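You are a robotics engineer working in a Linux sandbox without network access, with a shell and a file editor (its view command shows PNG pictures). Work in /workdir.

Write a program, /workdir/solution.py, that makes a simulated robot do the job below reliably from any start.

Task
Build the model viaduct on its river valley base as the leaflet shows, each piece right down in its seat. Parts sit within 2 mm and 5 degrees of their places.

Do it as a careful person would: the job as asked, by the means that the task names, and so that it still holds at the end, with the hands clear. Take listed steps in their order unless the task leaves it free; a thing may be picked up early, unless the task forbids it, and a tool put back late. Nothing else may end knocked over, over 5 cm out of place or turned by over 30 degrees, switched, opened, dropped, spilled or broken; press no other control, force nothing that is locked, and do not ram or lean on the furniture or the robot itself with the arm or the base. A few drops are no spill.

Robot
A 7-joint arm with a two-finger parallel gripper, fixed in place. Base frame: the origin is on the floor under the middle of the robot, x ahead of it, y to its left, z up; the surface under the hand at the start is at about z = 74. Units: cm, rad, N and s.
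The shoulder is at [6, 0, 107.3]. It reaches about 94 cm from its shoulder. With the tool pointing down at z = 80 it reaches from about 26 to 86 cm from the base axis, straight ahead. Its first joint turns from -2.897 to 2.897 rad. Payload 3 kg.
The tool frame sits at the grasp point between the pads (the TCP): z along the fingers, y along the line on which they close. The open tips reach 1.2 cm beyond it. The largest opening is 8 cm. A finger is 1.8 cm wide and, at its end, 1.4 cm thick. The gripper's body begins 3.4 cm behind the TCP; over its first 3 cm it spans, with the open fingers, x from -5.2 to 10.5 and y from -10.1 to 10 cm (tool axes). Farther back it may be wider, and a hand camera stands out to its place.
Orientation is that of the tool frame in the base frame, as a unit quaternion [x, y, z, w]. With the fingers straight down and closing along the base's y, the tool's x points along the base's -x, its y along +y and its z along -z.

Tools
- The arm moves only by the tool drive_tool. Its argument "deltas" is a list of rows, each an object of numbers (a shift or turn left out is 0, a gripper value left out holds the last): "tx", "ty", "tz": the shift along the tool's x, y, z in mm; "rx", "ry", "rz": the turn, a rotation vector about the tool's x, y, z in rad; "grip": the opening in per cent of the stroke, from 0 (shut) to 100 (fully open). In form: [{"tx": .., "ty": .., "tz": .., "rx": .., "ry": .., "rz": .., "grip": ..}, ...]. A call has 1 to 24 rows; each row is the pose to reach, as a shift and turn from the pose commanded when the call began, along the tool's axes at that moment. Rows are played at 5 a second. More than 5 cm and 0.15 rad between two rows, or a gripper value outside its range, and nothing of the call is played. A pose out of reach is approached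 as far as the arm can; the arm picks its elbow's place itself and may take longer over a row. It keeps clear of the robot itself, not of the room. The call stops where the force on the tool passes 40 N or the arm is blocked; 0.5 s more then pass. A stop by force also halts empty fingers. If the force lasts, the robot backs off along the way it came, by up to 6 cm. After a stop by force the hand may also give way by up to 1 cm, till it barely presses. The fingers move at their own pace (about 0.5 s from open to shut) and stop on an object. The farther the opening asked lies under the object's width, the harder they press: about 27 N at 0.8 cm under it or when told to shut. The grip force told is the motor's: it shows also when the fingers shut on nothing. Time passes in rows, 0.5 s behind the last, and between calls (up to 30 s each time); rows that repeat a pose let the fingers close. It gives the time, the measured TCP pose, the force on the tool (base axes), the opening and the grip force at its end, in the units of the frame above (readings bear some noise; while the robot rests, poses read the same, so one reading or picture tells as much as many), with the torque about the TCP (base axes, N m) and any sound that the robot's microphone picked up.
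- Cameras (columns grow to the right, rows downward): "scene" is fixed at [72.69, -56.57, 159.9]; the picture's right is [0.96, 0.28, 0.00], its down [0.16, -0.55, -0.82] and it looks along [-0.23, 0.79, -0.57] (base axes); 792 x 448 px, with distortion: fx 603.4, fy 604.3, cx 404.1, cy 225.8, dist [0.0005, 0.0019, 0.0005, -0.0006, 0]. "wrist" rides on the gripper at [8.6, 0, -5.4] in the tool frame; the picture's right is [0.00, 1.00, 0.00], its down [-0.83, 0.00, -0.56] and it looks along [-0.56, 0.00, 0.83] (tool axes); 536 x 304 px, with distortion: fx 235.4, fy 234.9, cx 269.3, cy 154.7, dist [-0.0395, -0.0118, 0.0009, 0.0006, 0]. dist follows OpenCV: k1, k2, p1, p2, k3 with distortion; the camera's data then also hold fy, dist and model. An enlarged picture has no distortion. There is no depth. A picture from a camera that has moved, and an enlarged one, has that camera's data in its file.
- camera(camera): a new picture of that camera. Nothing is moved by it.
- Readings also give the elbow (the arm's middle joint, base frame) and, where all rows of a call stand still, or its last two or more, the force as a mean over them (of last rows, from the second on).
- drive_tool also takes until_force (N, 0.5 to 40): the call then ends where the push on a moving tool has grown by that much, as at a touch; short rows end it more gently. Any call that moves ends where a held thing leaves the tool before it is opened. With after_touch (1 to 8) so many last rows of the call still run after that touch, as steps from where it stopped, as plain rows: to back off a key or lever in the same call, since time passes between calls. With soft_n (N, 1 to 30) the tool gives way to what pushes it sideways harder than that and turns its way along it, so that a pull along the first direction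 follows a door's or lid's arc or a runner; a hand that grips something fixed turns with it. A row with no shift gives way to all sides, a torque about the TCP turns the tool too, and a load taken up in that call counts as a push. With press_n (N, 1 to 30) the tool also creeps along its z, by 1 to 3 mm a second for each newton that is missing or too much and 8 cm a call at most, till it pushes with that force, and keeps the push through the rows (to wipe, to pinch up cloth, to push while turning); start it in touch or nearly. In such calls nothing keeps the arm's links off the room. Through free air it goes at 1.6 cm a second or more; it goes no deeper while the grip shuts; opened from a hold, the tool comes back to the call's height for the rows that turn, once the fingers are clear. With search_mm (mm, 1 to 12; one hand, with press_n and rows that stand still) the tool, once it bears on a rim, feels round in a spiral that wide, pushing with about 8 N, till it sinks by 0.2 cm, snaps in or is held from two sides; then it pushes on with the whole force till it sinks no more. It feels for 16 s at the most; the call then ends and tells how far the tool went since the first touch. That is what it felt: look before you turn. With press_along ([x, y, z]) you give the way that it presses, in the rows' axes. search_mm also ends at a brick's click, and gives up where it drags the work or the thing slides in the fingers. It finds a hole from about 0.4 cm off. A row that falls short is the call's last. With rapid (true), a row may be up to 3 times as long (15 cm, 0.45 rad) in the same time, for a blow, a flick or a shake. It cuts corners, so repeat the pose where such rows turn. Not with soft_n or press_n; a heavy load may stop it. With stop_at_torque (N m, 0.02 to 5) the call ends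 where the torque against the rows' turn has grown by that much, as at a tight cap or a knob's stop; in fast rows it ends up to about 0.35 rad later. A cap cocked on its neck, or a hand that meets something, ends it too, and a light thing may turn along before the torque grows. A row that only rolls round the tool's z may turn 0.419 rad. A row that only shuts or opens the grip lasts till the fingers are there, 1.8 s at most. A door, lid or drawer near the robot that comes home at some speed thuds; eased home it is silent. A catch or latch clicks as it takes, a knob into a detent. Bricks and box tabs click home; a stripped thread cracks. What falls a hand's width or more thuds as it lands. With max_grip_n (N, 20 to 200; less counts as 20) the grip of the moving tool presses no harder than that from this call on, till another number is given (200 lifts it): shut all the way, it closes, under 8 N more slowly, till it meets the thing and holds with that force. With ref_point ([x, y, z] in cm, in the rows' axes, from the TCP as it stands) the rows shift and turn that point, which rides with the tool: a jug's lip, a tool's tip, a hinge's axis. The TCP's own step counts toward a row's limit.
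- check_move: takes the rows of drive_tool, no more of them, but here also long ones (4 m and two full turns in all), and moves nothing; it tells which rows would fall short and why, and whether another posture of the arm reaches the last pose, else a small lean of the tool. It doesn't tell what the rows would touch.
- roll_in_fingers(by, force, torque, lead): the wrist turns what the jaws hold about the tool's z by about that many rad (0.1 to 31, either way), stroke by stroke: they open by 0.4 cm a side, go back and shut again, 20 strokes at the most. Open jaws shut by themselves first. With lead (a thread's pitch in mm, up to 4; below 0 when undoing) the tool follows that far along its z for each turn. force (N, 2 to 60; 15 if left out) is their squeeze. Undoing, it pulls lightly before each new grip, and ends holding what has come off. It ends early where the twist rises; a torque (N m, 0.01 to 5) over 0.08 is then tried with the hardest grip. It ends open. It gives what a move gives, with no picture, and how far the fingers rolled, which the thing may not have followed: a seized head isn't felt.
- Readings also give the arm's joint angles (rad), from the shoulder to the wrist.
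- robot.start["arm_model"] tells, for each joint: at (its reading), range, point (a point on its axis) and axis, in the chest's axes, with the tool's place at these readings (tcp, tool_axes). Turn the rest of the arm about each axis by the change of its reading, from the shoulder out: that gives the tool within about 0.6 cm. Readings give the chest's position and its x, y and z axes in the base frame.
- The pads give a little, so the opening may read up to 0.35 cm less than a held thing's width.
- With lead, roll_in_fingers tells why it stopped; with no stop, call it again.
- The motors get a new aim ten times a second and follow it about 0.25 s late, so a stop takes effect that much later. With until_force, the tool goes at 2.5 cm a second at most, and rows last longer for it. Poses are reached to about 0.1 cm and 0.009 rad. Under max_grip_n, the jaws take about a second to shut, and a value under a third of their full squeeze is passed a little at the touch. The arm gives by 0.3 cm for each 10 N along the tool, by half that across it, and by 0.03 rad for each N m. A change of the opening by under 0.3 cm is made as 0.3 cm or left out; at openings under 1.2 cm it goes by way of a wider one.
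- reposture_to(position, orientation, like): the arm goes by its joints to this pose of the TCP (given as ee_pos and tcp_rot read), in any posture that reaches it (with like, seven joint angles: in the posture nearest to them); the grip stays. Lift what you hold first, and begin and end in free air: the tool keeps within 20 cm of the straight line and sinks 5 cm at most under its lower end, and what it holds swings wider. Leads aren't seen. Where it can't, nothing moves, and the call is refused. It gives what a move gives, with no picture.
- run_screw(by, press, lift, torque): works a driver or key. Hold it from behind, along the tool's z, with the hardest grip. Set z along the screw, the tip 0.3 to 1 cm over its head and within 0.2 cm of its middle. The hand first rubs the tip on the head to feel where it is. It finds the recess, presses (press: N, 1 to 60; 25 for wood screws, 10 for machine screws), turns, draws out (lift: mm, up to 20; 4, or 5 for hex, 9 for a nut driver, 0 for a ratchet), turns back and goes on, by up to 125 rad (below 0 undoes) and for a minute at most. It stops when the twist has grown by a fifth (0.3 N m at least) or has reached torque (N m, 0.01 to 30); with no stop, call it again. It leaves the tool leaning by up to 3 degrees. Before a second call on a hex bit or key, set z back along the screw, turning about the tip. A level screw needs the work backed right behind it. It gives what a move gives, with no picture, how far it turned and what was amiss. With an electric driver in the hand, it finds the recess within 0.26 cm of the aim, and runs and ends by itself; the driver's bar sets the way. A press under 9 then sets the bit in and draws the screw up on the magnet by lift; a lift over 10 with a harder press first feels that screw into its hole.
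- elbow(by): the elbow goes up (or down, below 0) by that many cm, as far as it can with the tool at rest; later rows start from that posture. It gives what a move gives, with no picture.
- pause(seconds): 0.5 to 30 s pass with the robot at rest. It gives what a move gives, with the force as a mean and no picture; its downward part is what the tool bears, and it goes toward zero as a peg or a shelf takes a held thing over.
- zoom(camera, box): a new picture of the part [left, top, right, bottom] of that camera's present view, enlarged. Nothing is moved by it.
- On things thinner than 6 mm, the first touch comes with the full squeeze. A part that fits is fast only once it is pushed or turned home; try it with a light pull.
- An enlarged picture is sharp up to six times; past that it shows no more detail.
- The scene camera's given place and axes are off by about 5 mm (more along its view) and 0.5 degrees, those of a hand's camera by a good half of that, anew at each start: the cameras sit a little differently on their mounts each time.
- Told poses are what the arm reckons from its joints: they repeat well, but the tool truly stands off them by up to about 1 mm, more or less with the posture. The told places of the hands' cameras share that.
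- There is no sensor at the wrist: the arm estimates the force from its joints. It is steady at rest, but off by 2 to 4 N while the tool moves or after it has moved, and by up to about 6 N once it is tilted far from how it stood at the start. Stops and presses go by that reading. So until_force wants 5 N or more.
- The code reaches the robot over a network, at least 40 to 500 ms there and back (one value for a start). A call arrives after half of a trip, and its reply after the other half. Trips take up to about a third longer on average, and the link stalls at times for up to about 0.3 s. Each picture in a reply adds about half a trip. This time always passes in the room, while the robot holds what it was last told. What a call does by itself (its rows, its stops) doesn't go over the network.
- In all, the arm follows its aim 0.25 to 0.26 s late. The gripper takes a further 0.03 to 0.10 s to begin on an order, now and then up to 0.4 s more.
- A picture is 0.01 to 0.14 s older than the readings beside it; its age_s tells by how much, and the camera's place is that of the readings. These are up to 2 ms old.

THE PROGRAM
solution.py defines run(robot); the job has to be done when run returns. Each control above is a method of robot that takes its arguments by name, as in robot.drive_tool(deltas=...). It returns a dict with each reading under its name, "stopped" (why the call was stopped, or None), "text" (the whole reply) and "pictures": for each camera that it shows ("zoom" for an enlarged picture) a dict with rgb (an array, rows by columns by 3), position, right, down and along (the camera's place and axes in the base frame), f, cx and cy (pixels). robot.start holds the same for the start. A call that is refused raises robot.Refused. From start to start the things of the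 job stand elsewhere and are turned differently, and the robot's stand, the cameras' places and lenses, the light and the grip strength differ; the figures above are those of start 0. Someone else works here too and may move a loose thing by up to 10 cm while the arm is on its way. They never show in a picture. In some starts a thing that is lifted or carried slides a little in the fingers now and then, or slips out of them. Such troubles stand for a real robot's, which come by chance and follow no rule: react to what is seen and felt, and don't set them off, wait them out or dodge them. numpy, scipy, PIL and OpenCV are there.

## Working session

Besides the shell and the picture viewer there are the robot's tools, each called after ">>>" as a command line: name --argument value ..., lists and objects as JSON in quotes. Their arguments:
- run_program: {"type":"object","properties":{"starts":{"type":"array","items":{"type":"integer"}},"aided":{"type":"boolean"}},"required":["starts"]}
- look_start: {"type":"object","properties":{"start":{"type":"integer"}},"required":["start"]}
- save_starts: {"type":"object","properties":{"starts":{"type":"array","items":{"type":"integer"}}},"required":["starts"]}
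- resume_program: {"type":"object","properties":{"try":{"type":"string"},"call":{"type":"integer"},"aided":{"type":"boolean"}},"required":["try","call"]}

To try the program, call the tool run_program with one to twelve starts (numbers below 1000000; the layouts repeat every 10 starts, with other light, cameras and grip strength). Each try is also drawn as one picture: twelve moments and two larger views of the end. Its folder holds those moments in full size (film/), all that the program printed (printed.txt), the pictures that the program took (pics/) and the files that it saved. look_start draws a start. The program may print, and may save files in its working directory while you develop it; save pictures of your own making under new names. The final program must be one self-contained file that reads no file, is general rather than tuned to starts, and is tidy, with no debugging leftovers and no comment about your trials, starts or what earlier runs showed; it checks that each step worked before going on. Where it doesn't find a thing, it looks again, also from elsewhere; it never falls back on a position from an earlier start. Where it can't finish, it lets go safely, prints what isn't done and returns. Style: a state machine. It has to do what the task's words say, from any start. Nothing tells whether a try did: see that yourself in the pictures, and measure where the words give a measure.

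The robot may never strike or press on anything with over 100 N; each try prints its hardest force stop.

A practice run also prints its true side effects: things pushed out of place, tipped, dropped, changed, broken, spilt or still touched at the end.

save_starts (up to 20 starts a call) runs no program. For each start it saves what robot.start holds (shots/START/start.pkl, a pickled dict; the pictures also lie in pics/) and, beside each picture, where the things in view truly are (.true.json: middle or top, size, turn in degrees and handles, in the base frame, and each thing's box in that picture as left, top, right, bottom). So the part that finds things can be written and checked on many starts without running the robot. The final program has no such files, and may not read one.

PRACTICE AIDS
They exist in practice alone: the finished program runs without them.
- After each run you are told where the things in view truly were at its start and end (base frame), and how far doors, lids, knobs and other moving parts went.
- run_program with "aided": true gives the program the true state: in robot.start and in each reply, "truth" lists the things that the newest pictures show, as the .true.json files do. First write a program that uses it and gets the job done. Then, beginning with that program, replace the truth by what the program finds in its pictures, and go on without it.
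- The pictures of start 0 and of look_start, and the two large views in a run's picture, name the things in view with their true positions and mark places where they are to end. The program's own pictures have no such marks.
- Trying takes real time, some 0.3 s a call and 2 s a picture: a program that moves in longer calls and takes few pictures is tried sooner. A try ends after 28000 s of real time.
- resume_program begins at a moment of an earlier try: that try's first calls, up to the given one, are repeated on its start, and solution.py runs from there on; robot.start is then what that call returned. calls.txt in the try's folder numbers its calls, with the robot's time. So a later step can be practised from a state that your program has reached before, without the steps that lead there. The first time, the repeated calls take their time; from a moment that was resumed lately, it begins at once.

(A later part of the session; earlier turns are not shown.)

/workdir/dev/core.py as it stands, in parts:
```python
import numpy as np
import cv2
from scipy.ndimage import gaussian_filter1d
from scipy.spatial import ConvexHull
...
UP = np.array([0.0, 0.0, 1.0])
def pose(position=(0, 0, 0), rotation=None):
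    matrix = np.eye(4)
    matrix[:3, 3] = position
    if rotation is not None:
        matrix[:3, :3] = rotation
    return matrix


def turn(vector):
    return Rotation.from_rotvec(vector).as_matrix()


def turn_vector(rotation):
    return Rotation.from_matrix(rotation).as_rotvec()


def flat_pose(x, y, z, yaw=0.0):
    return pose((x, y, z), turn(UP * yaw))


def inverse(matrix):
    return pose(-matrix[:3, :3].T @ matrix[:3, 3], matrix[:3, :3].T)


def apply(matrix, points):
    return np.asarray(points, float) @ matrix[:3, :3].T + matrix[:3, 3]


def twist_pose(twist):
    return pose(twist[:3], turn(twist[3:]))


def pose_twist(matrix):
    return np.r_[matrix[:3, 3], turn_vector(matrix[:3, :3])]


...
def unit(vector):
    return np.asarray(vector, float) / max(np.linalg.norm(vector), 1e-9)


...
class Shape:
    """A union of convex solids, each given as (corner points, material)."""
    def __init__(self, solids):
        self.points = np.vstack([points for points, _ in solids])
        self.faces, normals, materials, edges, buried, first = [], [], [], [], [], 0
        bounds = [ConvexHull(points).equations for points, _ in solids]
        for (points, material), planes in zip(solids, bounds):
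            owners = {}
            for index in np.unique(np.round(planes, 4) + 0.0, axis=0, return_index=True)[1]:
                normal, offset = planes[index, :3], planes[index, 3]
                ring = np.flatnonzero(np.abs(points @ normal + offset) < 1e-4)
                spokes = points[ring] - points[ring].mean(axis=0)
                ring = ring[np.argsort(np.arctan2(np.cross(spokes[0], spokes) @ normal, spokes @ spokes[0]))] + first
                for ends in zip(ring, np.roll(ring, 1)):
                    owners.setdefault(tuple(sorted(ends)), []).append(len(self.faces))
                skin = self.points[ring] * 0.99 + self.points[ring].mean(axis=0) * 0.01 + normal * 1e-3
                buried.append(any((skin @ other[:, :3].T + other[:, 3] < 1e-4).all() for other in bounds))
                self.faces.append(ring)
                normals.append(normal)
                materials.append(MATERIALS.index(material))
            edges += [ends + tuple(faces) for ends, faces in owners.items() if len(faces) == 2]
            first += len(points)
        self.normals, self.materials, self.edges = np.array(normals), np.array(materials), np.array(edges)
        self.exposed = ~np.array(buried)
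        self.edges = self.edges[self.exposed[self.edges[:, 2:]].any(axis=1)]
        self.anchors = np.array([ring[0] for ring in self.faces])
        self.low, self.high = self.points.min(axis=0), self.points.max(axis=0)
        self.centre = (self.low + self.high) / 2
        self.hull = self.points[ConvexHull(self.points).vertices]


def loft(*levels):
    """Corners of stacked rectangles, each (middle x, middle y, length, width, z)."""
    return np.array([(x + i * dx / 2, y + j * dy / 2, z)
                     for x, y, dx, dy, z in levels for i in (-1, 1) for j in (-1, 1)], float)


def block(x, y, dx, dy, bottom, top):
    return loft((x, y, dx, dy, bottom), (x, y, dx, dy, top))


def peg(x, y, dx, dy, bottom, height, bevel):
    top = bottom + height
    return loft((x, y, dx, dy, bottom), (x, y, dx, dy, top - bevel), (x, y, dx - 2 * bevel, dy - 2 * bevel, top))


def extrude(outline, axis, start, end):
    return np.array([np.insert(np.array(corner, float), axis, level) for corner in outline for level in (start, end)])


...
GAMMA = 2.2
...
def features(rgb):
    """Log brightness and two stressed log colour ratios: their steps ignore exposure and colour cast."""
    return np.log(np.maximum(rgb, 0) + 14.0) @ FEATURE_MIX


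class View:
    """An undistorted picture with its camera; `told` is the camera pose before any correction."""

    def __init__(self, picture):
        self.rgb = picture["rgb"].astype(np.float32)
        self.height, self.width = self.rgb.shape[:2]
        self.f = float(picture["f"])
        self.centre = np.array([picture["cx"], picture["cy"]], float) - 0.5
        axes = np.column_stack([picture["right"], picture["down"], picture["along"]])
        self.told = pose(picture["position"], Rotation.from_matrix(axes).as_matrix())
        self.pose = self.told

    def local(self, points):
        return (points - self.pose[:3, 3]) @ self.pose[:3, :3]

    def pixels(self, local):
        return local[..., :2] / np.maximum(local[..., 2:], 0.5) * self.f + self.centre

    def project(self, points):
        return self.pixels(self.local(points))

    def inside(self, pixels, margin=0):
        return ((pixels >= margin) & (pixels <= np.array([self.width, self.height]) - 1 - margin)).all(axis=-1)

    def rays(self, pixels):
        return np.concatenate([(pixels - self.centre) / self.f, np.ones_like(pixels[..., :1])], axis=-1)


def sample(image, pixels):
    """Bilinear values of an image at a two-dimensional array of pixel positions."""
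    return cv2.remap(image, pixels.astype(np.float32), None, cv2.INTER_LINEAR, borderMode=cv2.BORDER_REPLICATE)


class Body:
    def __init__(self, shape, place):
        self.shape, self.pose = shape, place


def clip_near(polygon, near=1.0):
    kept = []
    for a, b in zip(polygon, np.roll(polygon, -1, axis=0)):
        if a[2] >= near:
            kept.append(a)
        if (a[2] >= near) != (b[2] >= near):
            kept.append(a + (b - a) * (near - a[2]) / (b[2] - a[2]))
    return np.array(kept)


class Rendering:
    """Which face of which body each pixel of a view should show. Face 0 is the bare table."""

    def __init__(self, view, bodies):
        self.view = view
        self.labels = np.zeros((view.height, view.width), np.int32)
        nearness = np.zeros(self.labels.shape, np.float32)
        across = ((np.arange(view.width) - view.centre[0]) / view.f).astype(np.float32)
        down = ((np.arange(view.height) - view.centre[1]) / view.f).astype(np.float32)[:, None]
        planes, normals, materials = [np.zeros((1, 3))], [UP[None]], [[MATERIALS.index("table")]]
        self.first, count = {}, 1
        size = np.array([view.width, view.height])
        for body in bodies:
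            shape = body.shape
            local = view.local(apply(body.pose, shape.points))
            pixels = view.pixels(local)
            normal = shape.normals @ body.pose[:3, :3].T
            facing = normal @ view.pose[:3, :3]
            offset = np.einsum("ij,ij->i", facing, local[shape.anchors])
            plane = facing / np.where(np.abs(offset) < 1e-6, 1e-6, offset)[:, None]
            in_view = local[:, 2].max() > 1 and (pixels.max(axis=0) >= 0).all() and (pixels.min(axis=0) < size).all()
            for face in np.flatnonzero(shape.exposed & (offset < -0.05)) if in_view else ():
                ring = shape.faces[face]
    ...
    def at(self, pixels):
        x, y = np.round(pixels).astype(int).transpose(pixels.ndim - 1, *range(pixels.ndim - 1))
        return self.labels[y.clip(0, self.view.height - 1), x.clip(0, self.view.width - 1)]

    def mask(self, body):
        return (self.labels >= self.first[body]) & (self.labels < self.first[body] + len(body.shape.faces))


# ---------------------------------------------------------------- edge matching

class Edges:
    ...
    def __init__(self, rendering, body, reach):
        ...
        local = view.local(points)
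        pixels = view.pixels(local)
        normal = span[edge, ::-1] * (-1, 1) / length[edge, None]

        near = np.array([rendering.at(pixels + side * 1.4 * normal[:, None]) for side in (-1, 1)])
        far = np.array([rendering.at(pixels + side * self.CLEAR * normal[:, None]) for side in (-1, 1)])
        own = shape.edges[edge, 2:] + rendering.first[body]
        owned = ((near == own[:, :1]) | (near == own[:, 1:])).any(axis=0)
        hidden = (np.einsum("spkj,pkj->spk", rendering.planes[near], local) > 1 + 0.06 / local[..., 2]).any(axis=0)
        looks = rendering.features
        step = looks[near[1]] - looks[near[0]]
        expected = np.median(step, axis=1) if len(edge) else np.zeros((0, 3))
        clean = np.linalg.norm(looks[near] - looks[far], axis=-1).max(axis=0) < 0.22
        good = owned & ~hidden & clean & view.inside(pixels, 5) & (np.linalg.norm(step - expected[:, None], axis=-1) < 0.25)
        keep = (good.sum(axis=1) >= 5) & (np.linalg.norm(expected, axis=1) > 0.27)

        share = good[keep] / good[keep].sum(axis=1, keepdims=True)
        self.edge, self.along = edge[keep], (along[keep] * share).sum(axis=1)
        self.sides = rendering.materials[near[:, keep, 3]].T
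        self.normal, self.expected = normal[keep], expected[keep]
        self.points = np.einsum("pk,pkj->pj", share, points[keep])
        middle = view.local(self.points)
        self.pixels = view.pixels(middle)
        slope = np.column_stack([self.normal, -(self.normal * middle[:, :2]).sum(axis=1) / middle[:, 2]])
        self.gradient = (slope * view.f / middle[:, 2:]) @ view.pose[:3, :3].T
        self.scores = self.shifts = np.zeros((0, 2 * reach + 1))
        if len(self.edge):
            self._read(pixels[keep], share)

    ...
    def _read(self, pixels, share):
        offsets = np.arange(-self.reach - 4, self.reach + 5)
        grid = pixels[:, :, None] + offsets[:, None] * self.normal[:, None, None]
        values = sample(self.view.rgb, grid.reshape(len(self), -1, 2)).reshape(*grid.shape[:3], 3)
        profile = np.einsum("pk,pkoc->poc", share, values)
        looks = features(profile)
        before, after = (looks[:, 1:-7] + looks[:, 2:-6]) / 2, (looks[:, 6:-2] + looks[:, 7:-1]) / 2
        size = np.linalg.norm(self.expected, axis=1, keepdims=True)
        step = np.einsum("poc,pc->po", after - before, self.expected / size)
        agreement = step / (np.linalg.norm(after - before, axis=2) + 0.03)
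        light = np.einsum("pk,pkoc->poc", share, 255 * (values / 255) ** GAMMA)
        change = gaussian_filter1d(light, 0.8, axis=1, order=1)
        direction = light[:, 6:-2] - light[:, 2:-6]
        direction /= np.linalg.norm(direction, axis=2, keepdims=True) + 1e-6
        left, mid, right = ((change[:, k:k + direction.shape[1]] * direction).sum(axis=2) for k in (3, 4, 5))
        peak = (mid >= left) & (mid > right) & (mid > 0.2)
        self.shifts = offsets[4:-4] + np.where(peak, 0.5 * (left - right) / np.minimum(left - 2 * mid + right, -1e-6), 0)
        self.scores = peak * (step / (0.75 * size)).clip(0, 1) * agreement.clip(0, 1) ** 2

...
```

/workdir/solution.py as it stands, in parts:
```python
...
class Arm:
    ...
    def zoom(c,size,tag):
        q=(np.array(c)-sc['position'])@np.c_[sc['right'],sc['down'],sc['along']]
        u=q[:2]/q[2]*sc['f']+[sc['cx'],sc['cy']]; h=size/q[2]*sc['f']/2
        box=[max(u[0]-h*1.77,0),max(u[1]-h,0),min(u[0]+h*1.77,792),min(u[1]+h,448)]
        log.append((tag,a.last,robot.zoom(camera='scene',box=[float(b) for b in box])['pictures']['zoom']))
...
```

View /tmp/a.png

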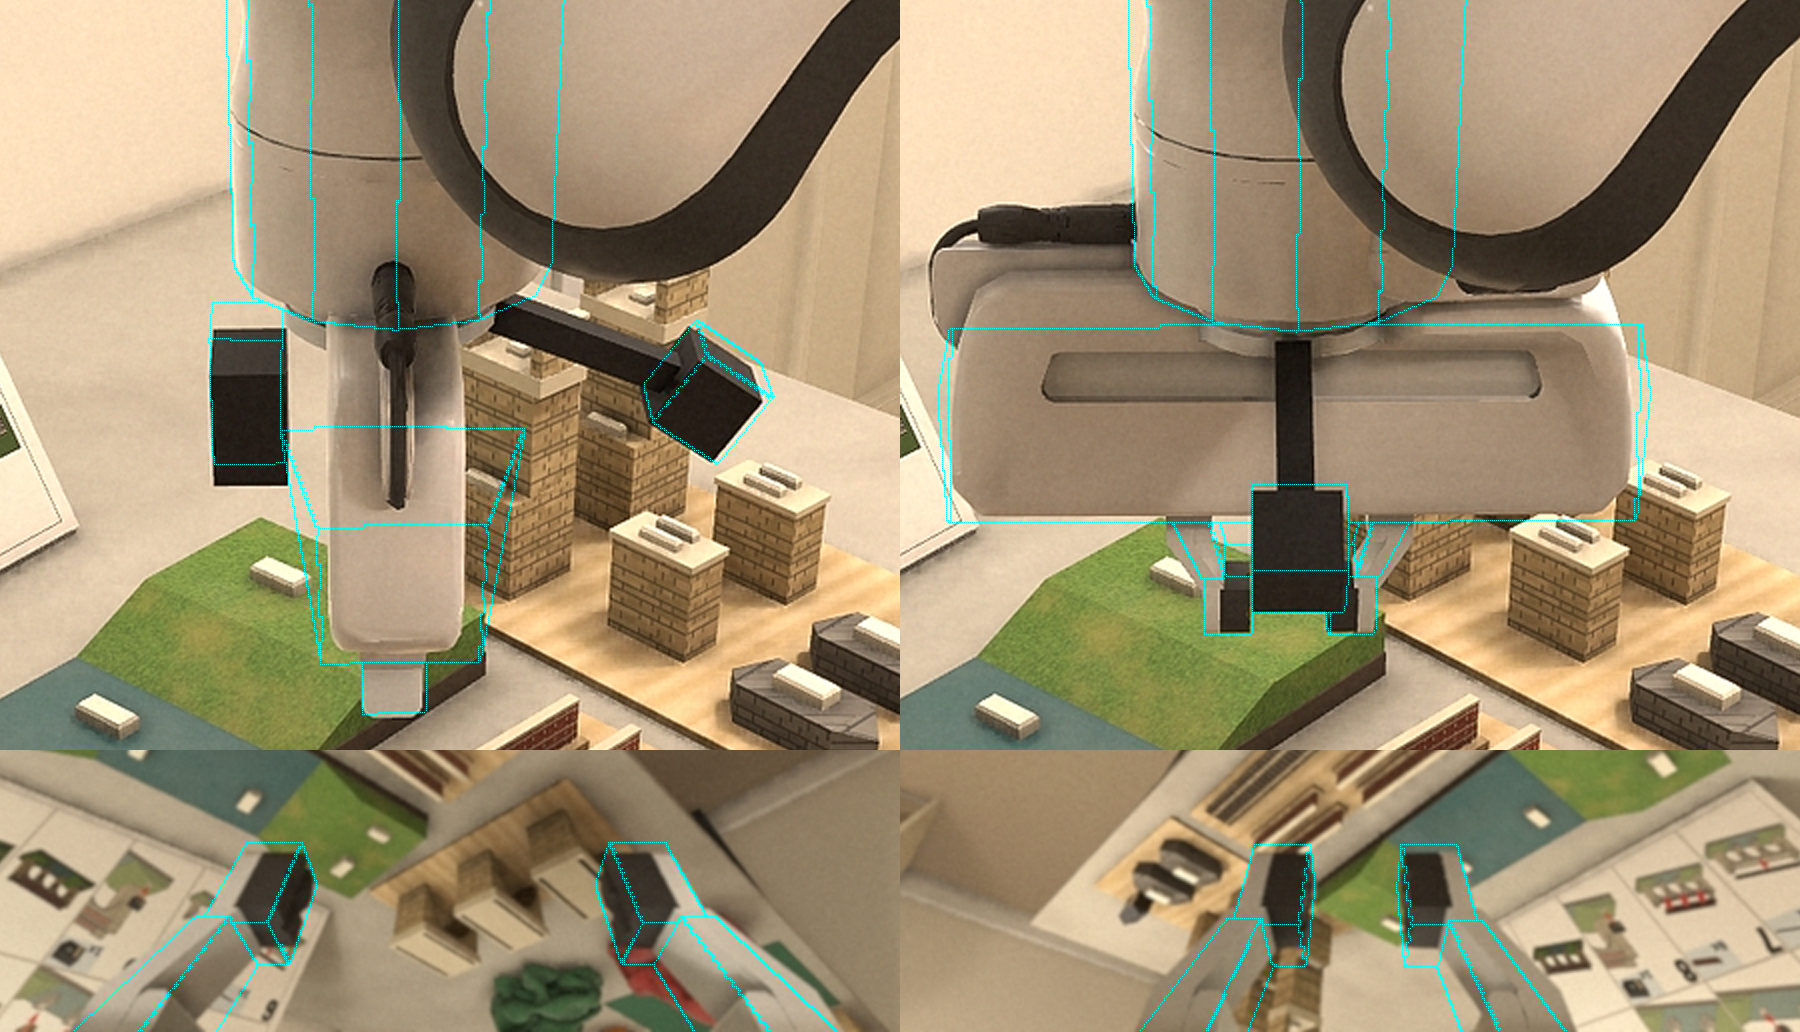

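```bash
cd /workdir/dev; python3 - <<'E'
s=open('core.py').read()
s=s[:s.index('# ---------------------------------------------------------------- edge matching')]
s=s.replace("        self.hull = self.points[ConvexHull(self.points).vertices]\n","""        self.hull = self.points[ConvexHull(self.points).vertices]
        self.radius = np.linalg.norm(self.hull - self.centre, axis=1).max()
""").replace("        bounds = [Conv","        self.bounds = [Conv").replace("zip(solids, bounds)","zip(solids, self.bounds)").replace("for other in bounds","for other in self.bounds")
s=s.replace('''

def loft(''','''
    def skin(self, spacing):
        """Points that cover the outer faces."""
        points = []
        for face in np.flatnonzero(self.exposed):
            ring = self.points[self.faces[face]]
            for b, c in zip(ring[1:], ring[2:]):
                count = int(np.linalg.norm([b - ring[0], c - ring[0], c - b], axis=1).max() / spacing) + 1
                i, j = np.tril_indices(count + 1)
                points.append(ring[0] + np.outer(i - j, b - ring[0]) / count + np.outer(j, c - ring[0]) / count)
        points = np.vstack([self.hull] + points)
        kept = np.unique(np.round(points / spacing), axis=0, return_index=True)[1]
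        return np.vstack([self.hull, points[kept]])


class Body:
    def __init__(self, shape, place):
        self.shape, self.pose = shape, place

    @property
    def middle(self):
        return apply(self.pose, self.shape.centre)

    @property
    def corners(self):
        return apply(self.pose, self.shape.hull)

    def distance(self, points, limit=4.0):
        """How far points lie outside the body (negative inside), up to the limit."""
        local = apply(inverse(self.pose), points)
        result = np.full(len(local), limit)
        near = np.flatnonzero(((local > self.shape.low - limit) & (local < self.shape.high + limit)).all(axis=1))
        for planes in self.shape.bounds if len(near) else ():
            result[near] = np.minimum(result[near], (local[near] @ planes[:, :3].T + planes[:, 3]).max(axis=1))
        return result


def loft(''',1)
s=s.replace('''class Body:
    def __init__(self, shape, place):
        self.shape, self.pose = shape, place


def clip_near''','def clip_near')
a=s.index('class View:'); b=s.index('    def local(self')
s=s[:a]+'''class View:
    """An undistorted picture and its camera. `screens` are the fingers, where they hide part of it."""

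    def __init__(self, rgb, focal, centre, camera):
        self.rgb = rgb.astype(np.float32)
        self.height, self.width = rgb.shape[:2]
        self.f, self.centre, self.pose = focal, np.array(centre, float), camera
        self.screens = []

'''+s[b:]
s=s.replace("Face 0 is the bare table.","Face 0 is the backdrop.").replace("def __init__(self, view, bodies):","def __init__(self, view, bodies, backdrop=\"table\"):").replace('MATERIALS.index("table")','MATERIALS.index(backdrop)').replace("        for body in bodies:\n            shape = body.shape\n            local","        for body in list(bodies) + view.screens:\n            shape = body.shape\n            local")
s=s[:s.index('    def mask(self, body)')].rstrip()+'\n'
s=s.replace("from scipy.ndimage import gaussian_filter1d","from scipy.ndimage import gaussian_filter1d, grey_dilation")
open('core.py','w').write(s)
E
cat > sight.py <<'E'


# ---------------------------------------------------------------- edge matching

class Edges:
    """The visible, contrasting edges of some bodies in one view, cut into short pieces."""

    def __init__(self, rendering, bodies, piece=14.0):
        view = self.view = rendering.view
        ends = np.vstack([apply(body.pose, body.shape.points)[body.shape.edges[:, :2]] for body in bodies])
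        faces = np.vstack([body.shape.edges[:, 2:] + rendering.first[body] for body in bodies])
        owner = np.repeat(np.arange(len(bodies)), [len(body.shape.edges) for body in bodies])
        local = view.local(ends)
        span = np.diff(view.pixels(local), axis=1)[:, 0]
        length = np.linalg.norm(span, axis=1)
        counts = np.where((local[..., 2].min(axis=1) > 1) & (length > 7), np.ceil(length / piece), 0)
        counts = counts.clip(0, 150).astype(int)
        edge = np.repeat(np.arange(len(counts)), counts)
        rank = np.arange(len(edge)) - np.repeat(np.cumsum(counts) - counts, counts)
        trim = (1.5 / length[edge])[:, None]
        along = trim + (1 - 2 * trim) * (rank[:, None] + np.linspace(0.07, 0.93, 7)) / counts[edge, None]
        points = ends[edge, :1] + along[..., None] * (ends[edge, 1:] - ends[edge, :1])
        local = view.local(points)
        pixels = view.pixels(local)
        normal = span[edge, ::-1] * (-1, 1) / length[edge, None]

        near, far = (np.array([rendering.at(pixels + side * gap * normal[:, None]) for side in (-1, 1)])
                     for gap in (1.4, 3.0))
        owned = ((near == faces[edge, :1]) | (near == faces[edge, 1:])).any(axis=0)
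        hidden = (np.einsum("spkj,pkj->spk", rendering.planes[near], local) > 1 + 0.06 / local[..., 2]).any(axis=0)
        looks = rendering.features
        step = looks[near[1]] - looks[near[0]]
        expected = np.sort(step, axis=1)[:, 3]
        clean = np.linalg.norm(looks[near] - looks[far], axis=-1).max(axis=0) < 0.22
        alike = np.linalg.norm(step - expected[:, None], axis=-1) < 0.25
        good = owned & ~hidden & clean & alike & view.inside(pixels, 5)
        keep = (good.sum(axis=1) >= 5) & (np.linalg.norm(expected, axis=1) > 0.27)

        self.share = good[keep] / good[keep].sum(axis=1, keepdims=True)
        self.samples, self.normal, self.expected = pixels[keep], normal[keep], expected[keep]
        self.owner = owner[edge[keep]]
        self.points = np.einsum("pk,pkj->pj", self.share, points[keep])
        middle = view.local(self.points)
        slope = np.column_stack([self.normal, -(self.normal * middle[:, :2]).sum(axis=1) / middle[:, 2]])
        self.gradient = (slope * view.f / middle[:, 2:]) @ view.pose[:3, :3].T

    def jacobian(self, frame):
        """Pixels across each piece for a small twist about `frame`, in that frame's axes."""
        lever = np.cross(self.points - frame[:3, 3], self.gradient)
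        return np.hstack([self.gradient @ frame[:3, :3], lever @ frame[:3, :3]])

    def read(self, reach):
        """For each piece and offset across it: the exact place of a colour step there, and its score."""
        if not len(self.points):
            return np.zeros((2, 0, 2 * reach + 1))
        offsets = np.arange(-reach - 4, reach + 5)
        grid = self.samples[:, :, None] + offsets[:, None] * self.normal[:, None, None]
        values = sample(self.view.rgb, grid.reshape(len(grid), -1, 2)).reshape(*grid.shape[:3], 3)
        looks = features(np.einsum("pk,pkoc->poc", self.share, values))
        score = step_score((looks[:, 6:-2] + looks[:, 7:-1] - looks[:, 1:-7] - looks[:, 2:-6]) / 2,
                           self.expected[:, None])
        light = np.einsum("pk,pkoc->poc", self.share, 255 * (values / 255) ** GAMMA)
        change = gaussian_filter1d(light, 0.8, axis=1, order=1)
        direction = light[:, 6:-2] - light[:, 2:-6]
        direction /= np.linalg.norm(direction, axis=2, keepdims=True) + 1e-6
        left, mid, right = ((change[:, k:k + 2 * reach + 1] * direction).sum(axis=2) for k in (3, 4, 5))
        peak = (mid >= left) & (mid > right) & (mid > 0.2)
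        fraction = np.where(peak, 0.5 * (left - right) / np.minimum(left - 2 * mid + right, -1e-6), 0)
        return np.array([offsets[4:-4] + fraction, peak * score])


def step_score(seen, expected):
    """From 0 to 1: how well a colour step agrees with the expected one in size and hue."""
    size = np.sqrt((expected ** 2).sum(axis=-1))
    step = (seen * expected).sum(axis=-1) / size
    agreement = step / (np.sqrt((seen ** 2).sum(axis=-1)) + 0.03)
    return (step / (0.7 * np.minimum(size, 0.8))).clip(0, 1) * agreement.clip(0, 1) ** 2


def nearest_steps(steps, predicted, width):
    shifts, scores = steps
    weights = scores / (1 + ((shifts - predicted[:, None]) / width) ** 2) ** 2
    best = np.arange(len(predicted)), weights.argmax(axis=1)
    return shifts[best], weights[best]


def solve(steps, jacobian, sigma, so_far, start, width):
    """Robust least squares: the change of the unknowns that lays the pieces on the steps."""
    change = start
    for tolerance in np.geomspace(width, 1.2, 5):
        shifts, weights = nearest_steps(steps, jacobian @ change, tolerance)
        weighted = jacobian.T * weights / tolerance ** 2
        change = np.linalg.solve(weighted @ jacobian + np.diag(sigma ** -2), weighted @ shifts - so_far / sigma ** 2)
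    return change


def sweep(steps, jacobian, sigma, spread):
    """Tries a grid over the three least known unknowns; gives the best and the grid's pitch in pixels."""
    axes = [axis for axis in np.argsort(-spread)[:3] if spread[axis] > 1.5]
    if not axes:
        return np.zeros(6), 1.5
    counts = np.ceil(spread[axes] / 1.5).clip(1, 10).astype(int)
    pitch = max(1.5, (spread[axes] / counts).max())
    grid = np.zeros((np.prod(2 * counts + 1), 6))
    ticks = [np.linspace(-2.5, 2.5, 2 * count + 1) * sigma[axis] for axis, count in zip(axes, counts)]
    grid[:, axes] = np.stack(np.meshgrid(*ticks), axis=-1).reshape(-1, len(axes))
    lag = np.arange(-int(1.5 * pitch), int(1.5 * pitch) + 1)
    scores = grey_dilation(steps[1], structure=-0.35 * (lag[None] / pitch) ** 2, mode="constant").clip(0)
    rows = np.arange(0, len(scores), len(scores) // 500 + 1)
    columns = (grid @ jacobian[rows].T + scores.shape[1] / 2).astype(int).clip(0, scores.shape[1] - 1)
    total = scores[rows, columns].sum(axis=1) - 0.3 * ((grid / sigma) ** 2).sum(axis=1)
    return grid[total.argmax()], pitch


def locate(views, group, scene, frame, sigma):
    """Moves a group of bodies as one till its edges meet those in the views.

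    `sigma` tells how far it may be off, as a twist about `frame`. The result, from 0 to 1, is the
    share of the expected edges that were found, lowered if those that fix one direction are missing."""
    sigma, total = np.maximum(sigma, 1e-4), np.zeros(6)
    scene = [body for body in scene if body not in group] + list(group)
    for stage in range(3):
        edges = [Edges(Rendering(view, scene), group) for view in views]
        jacobian = np.vstack([found.jacobian(frame) for found in edges])
        if len(jacobian) < 8:
            return 0.0
        spread = 2.5 * sigma * np.percentile(np.abs(jacobian), 97, axis=0)
        reach = int(np.clip(np.linalg.norm(spread) + 4, 6, 70)) if stage == 0 else (8, 4)[stage - 1]
        steps = np.concatenate([found.read(reach) for found in edges], axis=1)
        start, width = sweep(steps, jacobian, sigma, spread) if stage == 0 else (np.zeros(6), 3.0 / stage)
        change = solve(steps, jacobian, sigma, total, start, width)
        total += change
        motion = frame @ twist_pose(change) @ inverse(frame)
        frame = motion @ frame
        for body in group:
            body.pose = motion @ body.pose
    weights = nearest_steps(steps, jacobian @ change, 1.6)[1]
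    prior = np.diag(4 / sigma ** 2)
    weakest = eigh(jacobian.T * weights @ jacobian + prior, jacobian.T @ jacobian + prior, eigvals_only=True)[0]
    return float(min(weights.mean(), weakest + 0.25))


def calibrate(views, bodies, known):
    """Fits flat-lying bodies, the table's height and the hand camera's seat on its mount all together.

    `known` is the mount's correction so far. Gives the further correction and the table's rise."""
    first = 3 * len(bodies)
    sigma = np.r_[[0.5, 0.5, 0.03] * len(bodies), 0.2, [0.25] * 3, [0.005] * 3,
                  ([0.03] * 3 + [0.0008] * 3) * len(views)]
    total = np.zeros(len(sigma))
    total[first + 1:first + 7] = pose_twist(known)
    correction = np.eye(4)
    for reach, width in ((12, 6.0), (7, 3.0), (4, 2.0)):
        blocks, steps = [], []
        for index, view in enumerate(views):
            edges = Edges(Rendering(view, bodies), bodies)
            rows = np.zeros((len(edges.points), len(sigma)))
            for number, body in enumerate(bodies):
                own = edges.owner == number
                rows[own, 3 * number:3 * number + 3] = edges.jacobian(body.pose)[own][:, [0, 1, 5]]
            rows[:, first] = edges.gradient[:, 2]
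            for column in (first + 1, first + 7 + 6 * index):
                rows[:, column:column + 6] = -edges.jacobian(view.pose)
            blocks.append(rows)
            steps.append(edges.read(reach))
        change = solve(np.concatenate(steps, axis=1), np.vstack(blocks), sigma, total, np.zeros(len(sigma)), width)
        total += change
        for body, (x, y, yaw) in zip(bodies, change[:first].reshape(-1, 3)):
            body.pose = body.pose @ flat_pose(x, y, change[first], yaw)
        shared, *own = change[first + 1:].reshape(-1, 6)
        correction = correction @ twist_pose(shared)
        for view, twist in zip(views, own):
            view.pose = view.pose @ twist_pose(shared + twist)
    return correction, total[first]


# ---------------------------------------------------------------- searching

@lru_cache(maxsize=None)
def template(kind, rest, backdrop, sector):
    """Pairs of points on either side of a lying thing's edges, seen from one sector, and the steps between them."""
    body = Body(kind.shape, kind.rests[rest])
    azimuth, elevation = (sector % SECTORS) * 2 * np.pi / SECTORS, (sector // SECTORS + 0.5) * np.pi / 12
    along = -np.array([np.cos(azimuth) * np.cos(elevation), np.sin(azimuth) * np.cos(elevation), np.sin(elevation)])
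    right = unit(np.cross(along, UP))
    distance, scale = 30 + 2 * kind.shape.radius, 4 / kind.grain
    size = int(2.6 * kind.shape.radius * scale) + 20
    camera = pose(body.middle - distance * along, np.column_stack([right, np.cross(along, right), along]))
    view = View(np.zeros((size, size, 3)), distance * scale, (size / 2, size / 2), camera)
    edges = Edges(Rendering(view, [body], backdrop), [body], piece=9.0)
    chosen = np.unique(np.linspace(0, len(edges.points) - 1, min(len(edges.points), 48)).astype(int))
    across = edges.normal[chosen] @ camera[:3, :2].T * kind.grain
    return edges.points[chosen] - across, edges.points[chosen] + across, edges.expected[chosen].astype(np.float32)


def scan(views, kind, rest, backdrop, spots, yaws):
    """Rates each pairing of a yaw and a spot by how much of the thing's outline the views show there."""
    total, weight = np.zeros((2, len(yaws), len(spots)))
    for view in views:
        shown = np.flatnonzero(view.inside(view.project(spots), -20) & (view.local(spots)[:, 2] > 5))
        if not len(shown):
            continue
        sight = view.pose[:3, 3] - spots[shown] - UP * kind.rests[rest][2, 3]
        distance = np.linalg.norm(sight, axis=1)
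        blur = 0.35 * kind.grain * view.f / np.median(distance)
        image = cv2.GaussianBlur(features(view.rgb).astype(np.float32), (0, 0), max(blur, 0.5))
        band = (np.arcsin(sight[:, 2] / distance) / (np.pi / 12)).astype(int).clip(0, 5)
        origins = view.local(spots[shown]).astype(np.float32)
        for row, yaw in enumerate(yaws):
            azimuth = np.round((np.arctan2(sight[:, 1], sight[:, 0]) - yaw) * SECTORS / 2 / np.pi).astype(int)
            sectors = band * SECTORS + azimuth % SECTORS
            axes = (turn(UP * yaw).T @ view.pose[:3, :3]).astype(np.float32)
            for sector in np.unique(sectors):
                *sides, expected = template(kind, rest, backdrop, int(sector))
                if len(expected) < 6:
                    continue
                members = np.flatnonzero(sectors == sector)[:30000]
                inner, outer = (view.pixels(origins[members, None] + side.astype(np.float32) @ axes) for side in sides)
                seen = view.inside(inner, 2)
                scores = step_score(sample(image, outer) - sample(image, inner), expected) * seen
                total[row, shown[members]] += scores.mean(axis=1)
                weight[row, shown[members]] += seen.mean(axis=1)
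    return total / np.maximum(weight + 0.3, 1.0)


def spots_in(frame, length, width, pitch):
    """A grid over a rectangle about a frame's origin."""
    x, y = (np.linspace(-size / 2, size / 2, int(size / pitch) + 1) for size in (length, width))
    return apply(frame, np.stack(np.meshgrid(x, y, 0.0), axis=-1).reshape(-1, 3))


def search(views, kind, scene, spots, backdrop, count=1, yaws=None, rests=(0,)):
    """Finds up to `count` things of a kind that lie at some of the spots and clear of the known ones."""
    if not len(spots):
        return []
    pitch = 1.2 * kind.grain / kind.shape.radius
    if yaws is None:
        full = np.pi if kind.reversible else 2 * np.pi
        yaws = np.linspace(0, full, int(full / pitch) + 1, endpoint=False)
    guesses = []
    for rest in rests:
        scores = scan(views, kind, rest, backdrop, spots, yaws)
        for _ in range(3 * count + 4):
            row, column = np.unravel_index(scores.argmax(), scores.shape)
            guesses.append((scores[row, column], flat_pose(*spots[column], yaws[row]), rest))
            similar = np.cos(np.asarray(yaws) - yaws[row]) > np.cos(4 * pitch)
            scores[np.ix_(similar, np.linalg.norm(spots - spots[column], axis=1) < 4 * kind.grain)] = 0
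    fitted = []
    for score, frame, rest in sorted(guesses, key=lambda guess: -guess[0])[:3 * count + 6]:
        part = Part(kind, frame @ kind.rests[rest])
        if score > 0.12 and not part.overlaps(scene):
            sigma = np.array([0.6 * kind.grain, 0.6 * kind.grain, 0.04, 0, 0, 0.7 * pitch])
            fitted.append((locate(views, [part], scene, frame, sigma), frame, part))
    found = []
    for quality, frame, part in sorted(fitted, key=lambda entry: -entry[0]):
        if len(found) < count and quality > 0.3 and not part.overlaps(scene + found):
            if locate(views, [part], scene + found, frame, np.array([0.1, 0.1, 0.02, 0, 0, 0.01])) > SEEN:
                found.append(part)
    return found
E
sed -i 's/^from scipy.ndimage/from scipy.linalg import eigh\nfrom scipy.ndimage/; s/^import numpy as np$/from functools import lru_cache\n\nimport numpy as np/' core.py
python3 - <<'E'
s=open('/workdir/dev/sight.py').read()
s=s.replace("# ---------------------------------------------------------------- searching\n","# ---------------------------------------------------------------- searching\n\nSECTORS = 16\nSEEN = 0.45\n\n")
open('/workdir/dev/sight.py','w').write(s)
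E
cat > kit.py <<'E'


# ---------------------------------------------------------------- the kit

SIDES = (-1, 1)
RIVER, BANK, SPRINGING, DECK = 1.42, 3.62, 9.1, 15.7
AXIS, SPAN = 2.0, 10.8
TRAY, HOLDER = 0.6, 0.65


def base_solids():
    solids = [(block(0, 0, 43.95, 14.85, 0, 1.36), "soil"), (block(0, 0, 17.04, 14.85, 1.36, 1.44), "water"),
              (peg(-17.5, -4.98, 2.16, 1.18, 3.63, 0.67, 0.15), "pale")]
    for side in SIDES:
        bank = [(side * x, z) for x, z in ((8.52, 1.36), (8.52, 1.44), (13.5, 3.63), (21.9, 3.63), (21.9, 1.36))]
        solids += [(extrude(bank, 1, -7.4, 7.4), "grass"),
                   (peg(side * SPAN / 2, AXIS, 1.35, 2.96, 1.44, 0.78, 0.15), "pale"),
                   (peg(side * 17.5, AXIS, 1.35, 2.96, 3.63, 0.78, 0.15), "pale")]
    return solids


def footing_solids():
    cutwaters = [(0, side * 4.3, z) for side in SIDES for z in (0, 1.6)]
    return [(np.vstack([block(0, 0, 3.2, 5.6, 0, 2.2), cutwaters]), "granite"),
            (peg(0, 0, 1.35, 2.96, 2.2, 0.78, 0.15), "pale")]


def pier_solids():
    ribs = [(peg(side * 0.65, 0, 0.57, 2.36, 5.49, 0.6, 0.14), "pale") for side in SIDES]
    return [(block(0, 0, 2.5, 5.0, 0, 5.14), "stone"), (block(0, 0, 2.79, 5.28, 5.14, 5.49), "pale")] + ribs


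def abutment_solids():
    """The ledge that carries an arch points along -x."""
    solids = [(block(-0.63, 0, 4.65, 5.0, 0, 5.49), "stone"), (block(0, 0, 3.39, 5.0, 5.49, 11.12), "stone"),
              (block(0, 0, 3.39, 5.79, 11.12, 12.09), "pale"), (peg(0, 0, 1.1, 1.18, 12.09, 0.6, 0.14), "pale"),
              (peg(-2.33, 0, 0.57, 2.36, 5.49, 0.6, 0.14), "pale")]
    for side in SIDES:
        solids += [(block(0.05, side * 2.43, 3.3, 0.75, 12.09, 14.33), "stone"),
                   (block(0.05, side * 2.43, 3.39, 0.83, 14.33, 14.59), "pale")]
    return solids


def arch_solids():
    curve = [(4.17 * np.cos(angle), 0.8 + 4.17 * np.sin(angle)) for angle in np.linspace(0, np.pi, 11)]
    solids = [(extrude([a, b, (b[0], 5.65), (a[0], 5.65)], 1, -2.5, 2.5), "stone") for a, b in zip(curve, curve[1:])]
    for side in SIDES:
        solids += [(block(side * 4.765, 0, 1.19, 5.0, 0, 5.65), "stone"),
                   (block(0, side * 2.3, 9.7, 0.58, 6.5, 6.62), "slot")]
    return solids + [(block(0, 0, 10.72, 5.79, 5.65, 6.61), "pale")]


def track_solids():
    sleepers = [(block(x, 0, 0.3, 3.0, 0.8, 1.0), "sleeper") for x in np.linspace(-19.09, 19.09, 57)]
    rails = [(block(0, side * 0.875, 39, 0.12, 1.0, 1.31), "rail") for side in SIDES]
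    return [(block(0, 0, 39, 3.39, 0, 0.8), "ballast")] + sleepers + rails


def parapet_solids():
    """The origin is at the foot of the wall, above the tongue."""
    return [(peg(0, 0, 9.6, 0.55, 0, 0.6, 0.13) * (1, 1, -1), "pale"), (block(0, 0, 10.6, 0.59, 0, 2.02), "brick"),
            (block(0, 0, 10.6, 0.61, 2.02, 2.21), "pale")]


def hut_solids():
    """The door and the window face -y."""
    return [(block(0, 0, 3.6, 2.4, 0, 2.51), "timber"),
            (extrude([(-1.3, 2.51), (1.3, 2.51), (0, 3.31)], 0, -1.9, 1.9), "slate"),
            (block(-0.8, -1.2, 1.0, 0.04, 0.01, 2.2), "door"), (block(0.8, -1.2, 1.0, 0.04, 1.1, 2.01), "glass")]


def tray_solids(length, width, holders=()):
    return [(block(0, 0, length, width, 0, TRAY), "wood")] + [
        (block(x, y, 11.2, 1.58, TRAY, TRAY + HOLDER), "wood") for x, y in holders]


class Grip:
    """A way to hold a part: the tool's pose in the part's frame, and the width between the pads."""

    def __init__(self, width, camera_yaw, tips, lean, shift, cost):
        rise = 1.2 * np.cos(lean) + 0.9 * abs(np.sin(lean))
        self.width, self.cost = width, cost
        self.tool = pose((0, 0, tips + rise), tool_axes(camera_yaw, lean))
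        self.tool[:2, 3] = shift * np.cos(camera_yaw), shift * np.sin(camera_yaw)


def tool_axes(camera_yaw, lean=0.0):
    """Fingers down, the camera towards a yaw; a positive lean lowers the camera."""
    return turn(UP * camera_yaw) @ np.diag([1.0, -1.0, -1.0]) @ turn((0, -lean, 0))


def grips(width, camera_yaws, tips, leans, shifts=(0,), cost=0.0):
    """Grips from above, with the finger tips reaching down to a height on the part. Angles in degrees."""
    return [Grip(width, np.radians(yaw), tips, np.radians(lean), shift, cost + abs(lean) / 12 + abs(shift) / 1.5)
            for yaw in camera_yaws for lean in leans for shift in shifts]


class Kind:
    """A kind of thing. `grain` is the size of the details by which it is searched for, `entry` the
    depth to which it goes into its seat, `reversible` whether it looks the same turned end for end."""

    def __init__(self, name, solids, grain, reversible=True, entry=0.0, holds=()):
        self.name, self.shape, self.grain, self.reversible = name, Shape(solids), grain, reversible
        self.entry, self.grips = entry, holds
        self.rests = [np.eye(4)]
        self.skin = self.shape.skin(0.8)
        self.ends = [np.eye(4), flat_pose(0, 0, 0, np.pi)] if reversible else [np.eye(4)]


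class Part(Body):
    def __init__(self, kind, place):
        super().__init__(kind.shape, place)
        self.kind = kind

    def overlaps(self, bodies):
        skin = apply(self.pose, self.kind.skin)
        others = [body for body in bodies if body is not self]
        return any(np.mean(body.distance(skin, 0.1) < -0.2) > 0.02 or
                   (body.kind is self.kind and np.linalg.norm(body.middle - self.middle) < 2.5)
                   for body in others if body.kind not in TRAYS)


BASE = Kind("base", base_solids(), 1.3, reversible=False)
FOOTING = Kind("pier footing", footing_solids(), 0.45, entry=0.8, holds=grips(3.2, (90, 270), 0.4, (0, 12, -12)))
PIER = Kind("pier", pier_solids(), 0.4, entry=0.8, holds=grips(2.5, (90, 270), 2.7, (0, 12, -12)))
ABUTMENT = Kind("abutment", abutment_solids(), 0.5, reversible=False, entry=0.8,
                holds=grips(5.8, (180,), 10.7, (0, 8, 16, -8, -16)) + grips(5.8, (0,), 10.7, (0, 16, -16), cost=1)
                + grips(3.4, (90, 270), 10.5, (0, 12, -12), cost=2))
ARCH = Kind("arch", arch_solids(), 0.45, entry=0.6,
            holds=grips(5.8, (0, 180), 5.1, (0, 10, 20, 25, 30, 35, 40, -10, -20), (0, 1.5, 3, 4.2)))
TRACK = Kind("track", track_solids(), 0.7, entry=0.6, holds=grips(3.4, (0, 180), 0.2, (0,)))
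PARAPET = Kind("parapet", parapet_solids(), 0.3, entry=0.6, holds=grips(0.6, (0, 180), 1.5, (0, 8, 14, -8, -14)))
HUT = Kind("hut", hut_solids(), 0.35, reversible=False, entry=0.7, holds=grips(3.8, (270,), 1.0, (15, 20, 25, 30)))

HOLDERS = [(x, y) for x in (-14, 0, 14) for y in (1.2, 4.82)]
TRAYS = {
    Kind("masonry tray", tray_solids(19, 31), 1.0): (FOOTING, PIER, ABUTMENT, HUT),
    Kind("arch tray", tray_solids(17, 31), 1.0): (ARCH,),
    Kind("track tray", tray_solids(44, 13, HOLDERS), 1.0, reversible=False): (TRACK, PARAPET),
}

# The leaflet's steps 2 to 8: each piece and its seat in the frame of the base.
LEAFLET = (
    [(FOOTING, flat_pose(side * SPAN / 2, AXIS, RIVER)) for side in SIDES]
    + [(PIER, flat_pose(side * SPAN / 2, AXIS, BANK)) for side in SIDES]
    + [(ABUTMENT, flat_pose(-17.9, AXIS, BANK, np.pi)), (ABUTMENT, flat_pose(17.9, AXIS, BANK))]
    + [(ARCH, flat_pose(bay * SPAN, AXIS, SPRINGING)) for bay in (-1, 0, 1)]
    + [(TRACK, flat_pose(0, AXIS, DECK))]
    + [(PARAPET, flat_pose(bay * SPAN, AXIS + side * 2.3, DECK)) for side in (1, -1) for bay in (-1, 0, 1)]
    + [(HUT, flat_pose(-17.5, -4.98, BANK))]
)
E
cat > arm.py <<'E'


# ---------------------------------------------------------------- the robot

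FINGER = Shape([(block(0, 0.72, 1.85, 1.44, -0.95, 1.2), "rubber"),
                (loft((0, 1.0, 2.0, 1.1, -0.9), (0, 1.95, 2.1, 1.4, -3.4)), "metal")])
PALM = Shape([
    (block(0, 0, 4.2, 20.2, -10.5, -3.4), "metal"), (block(-4.1, 0, 2.2, 3.0, -8.2, -4.1), "rubber"),
    (apply(pose((8.6, 0, -5.4), turn((0, -0.6, 0))), block(0, 0, 2.4, 2.4, -2.5, 0)), "rubber"),
    (loft((5.0, 0, 6.0, 1.0, -9.6), (8.5, 0, 1.5, 1.0, -6.5)), "rubber"),
    (extrude([(4.8 * np.cos(a), 4.8 * np.sin(a)) for a in np.arange(8) * np.pi / 4], 2, -27, -10.5), "metal"),
])
FINGER_SKIN, PALM_SKIN = FINGER.skin(0.35), PALM.skin(0.9)
STROKE = 8.0


def finger_poses(gap):
    return [flat_pose(0, gap / 2, 0), flat_pose(0, -gap / 2, 0, np.pi)]


def finger_skin(gap):
    return np.vstack([apply(place, FINGER_SKIN) for place in finger_poses(gap)])


def raised(place, height):
    return pose(UP * height) @ place


class Arm:
    """Straight moves of the tool, and what the arm can reach."""

    WRIST_RANGE = np.radians((-190, 102))

    def __init__(self, robot):
        self.robot = robot
        model = robot.start["arm_model"]
        points, tcp, axis = np.array(model["point"]), np.array(model["tcp"]), np.array(model["axis"][6])
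        self.shoulder = points[0] + robot.start["chest position"]
        self.length = np.linalg.norm(points[3] - points[0]) + np.linalg.norm(points[4] - points[3])
        self.hand_length = (tcp - points[4]) @ axis
        self.wrist_offset = np.linalg.norm(np.cross(tcp - points[4], axis))
        self.note(robot.start)

    def note(self, reply):
        self.tool = pose(reply["ee_pos"], Rotation.from_quat(reply["tcp_rot"]).as_matrix())
        self.gap, self.squeeze = reply["finger_gap"], reply["gripper_force"]
        self.force, self.stopped = np.array(reply["contact_force"]), reply["stopped"]

    def posture(self, tool):
        """The reach that is left at a tool pose, and about how far the last joint is turned there."""
        x, y, z = apply(inverse(tool), self.shoulder) + UP * self.hand_length
        spare = self.length - np.hypot(np.hypot(x, y) - self.wrist_offset, z)
        return spare, (-np.arctan2(y, x) + 1.25 * np.pi) % (2 * np.pi) - 1.25 * np.pi

    def strain(self, tool):
        """A cost for working at a tool pose; infinite where the arm cannot."""
        spare, wrist = self.posture(tool)
        if spare < 0.7 or not self.WRIST_RANGE[0] < wrist < self.WRIST_RANGE[1]:
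            return np.inf
        return max(0.0, 2.5 - spare) * 1.5 + 0.25 * wrist ** 2 + 4 * max(0.0, 0.7 + tool[2, 2])

    def within_reach(self, tool, spare=0.7):
        """The pose itself or, if that is too far out, one drawn towards the shoulder."""
        tool = tool.copy()
        for _ in range(4):
            tool[:2, 3] += unit((self.shoulder - tool[:3, 3])[:2]) * max(0.0, spare - self.posture(tool)[0])
        return tool

    def path(self, start, goal, step):
        """Poses from start to goal, eased at both ends, that turn the way the last joint allows."""
        bearings = [np.arctan2(*(end[:2, 3] - self.shoulder[:2])[::-1]) for end in (start, goal)]
        swing = (bearings[1] - bearings[0] + np.pi) % (2 * np.pi) - np.pi
        swing -= self.posture(goal)[1] - self.posture(start)[1]
        rest = turn_vector(start[:3, :3].T @ turn(-UP * swing) @ goal[:3, :3])
        direct = turn_vector(start[:3, :3].T @ goal[:3, :3])
        if np.linalg.norm(direct) < 1.0:
            swing, rest = 0.0, direct
        shift = goal[:3, 3] - start[:3, 3]
        count = int(1.3 * max(np.linalg.norm(shift) / step, (abs(swing) + np.linalg.norm(rest)) / 0.13)) + 1
        shares = np.arange(1, count + 1) / count
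        shares -= 0.3 * np.sin(2 * np.pi * shares) / (2 * np.pi)
        return [pose(start[:3, 3] + share * shift, turn(UP * swing * share) @ start[:3, :3] @ turn(rest * share))
                for share in shares]

    def follow(self, poses, opening=None, **options):
        """Drives through poses. False if the move was cut short."""
        poses, origin = list(poses) + [poses[-1]], self.tool
        for first in range(0, len(poses), 24):
            rows = []
            for place in poses[first:first + 24]:
                twist = pose_twist(inverse(origin) @ place) * (10, 10, 10, 1, 1, 1)
                rows.append(dict(zip(("tx", "ty", "tz", "rx", "ry", "rz"), twist.tolist())))
                if opening is not None:
                    rows[-1]["grip"] = float(np.clip(100 * opening / STROKE, 0, 100))
            self.note(self.robot.drive_tool(deltas=rows, **options))
            origin = place
            if self.stopped or np.linalg.norm(self.tool[:3, 3] - origin[:3, 3]) > 1.5:
                return False
        return True

    def move(self, goal, step=3.0, opening=None, **options):
        return self.follow(self.path(self.tool, goal, step), opening, **options)

    def set_opening(self, opening):
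        self.follow([self.tool] * 3, opening)

    def holds(self, width):
        return width - 0.4 < self.gap < width + 0.3 and self.squeeze > 5


def camera_pose(picture):
    axes = np.column_stack([picture["right"], picture["down"], picture["along"]])
    return pose(picture["position"], Rotation.from_matrix(axes).as_matrix())


class Cameras:
    """Takes undistorted, enlarged pictures, with the cameras' poses corrected as far as they are known."""

    def __init__(self, robot, arm):
        self.robot, self.arm = robot, arm
        self.frames = {name: View(picture["rgb"], picture["f"], (picture["cx"], picture["cy"]), camera_pose(picture))
                       for name, picture in robot.start["pictures"].items()}
        self.mount = inverse(arm.tool) @ self.frames["wrist"].pose
        self.correction = {"wrist": np.eye(4), "scene": np.eye(4)}

    def look(self, camera, points=None, largest=3.0):
        """The camera's whole view, or that part of it which holds some points."""
        frame = self.frames[camera]
        if camera == "wrist":
            frame.pose = self.arm.tool @ self.mount
        size = np.array([frame.width, frame.height], float)
        middle, half = size / 2, size / 2
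        if points is not None:
            pixels = frame.project(points).clip(0, size)
            low, high = pixels.min(axis=0), pixels.max(axis=0)
            half = size / 2 * np.clip(((high - low + 24) / size).max(), 1 / largest, 1)
            middle = np.clip((low + high) / 2, half, size - half)
        picture = self.robot.zoom(camera=camera, box=np.r_[middle - half, middle + half].tolist())["pictures"]["zoom"]
        told = camera_pose(picture)
        view = View(picture["rgb"], picture["f"], (picture["cx"] - 0.5, picture["cy"] - 0.5),
                    told @ self.correction[camera])
        if camera == "wrist":
            self.arm.tool = told @ inverse(self.mount)
        view.screens = [Body(FINGER, self.arm.tool @ place) for place in finger_poses(self.arm.gap)]
        if camera == "scene":
            view.screens.append(Body(PALM, self.arm.tool))
        return view

    def aimed(self, target, camera_yaw, distance, lean=0.0):
        """The tool pose at which the hand camera looks at a point from a distance."""
        tool = pose(rotation=tool_axes(camera_yaw, lean))
        camera = tool @ self.mount
        tool[:3, 3] = target - camera[:3, 3] - distance * camera[:3, 2]
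        return self.arm.within_reach(tool, 2.0)
E
```

```text
(no output)
```

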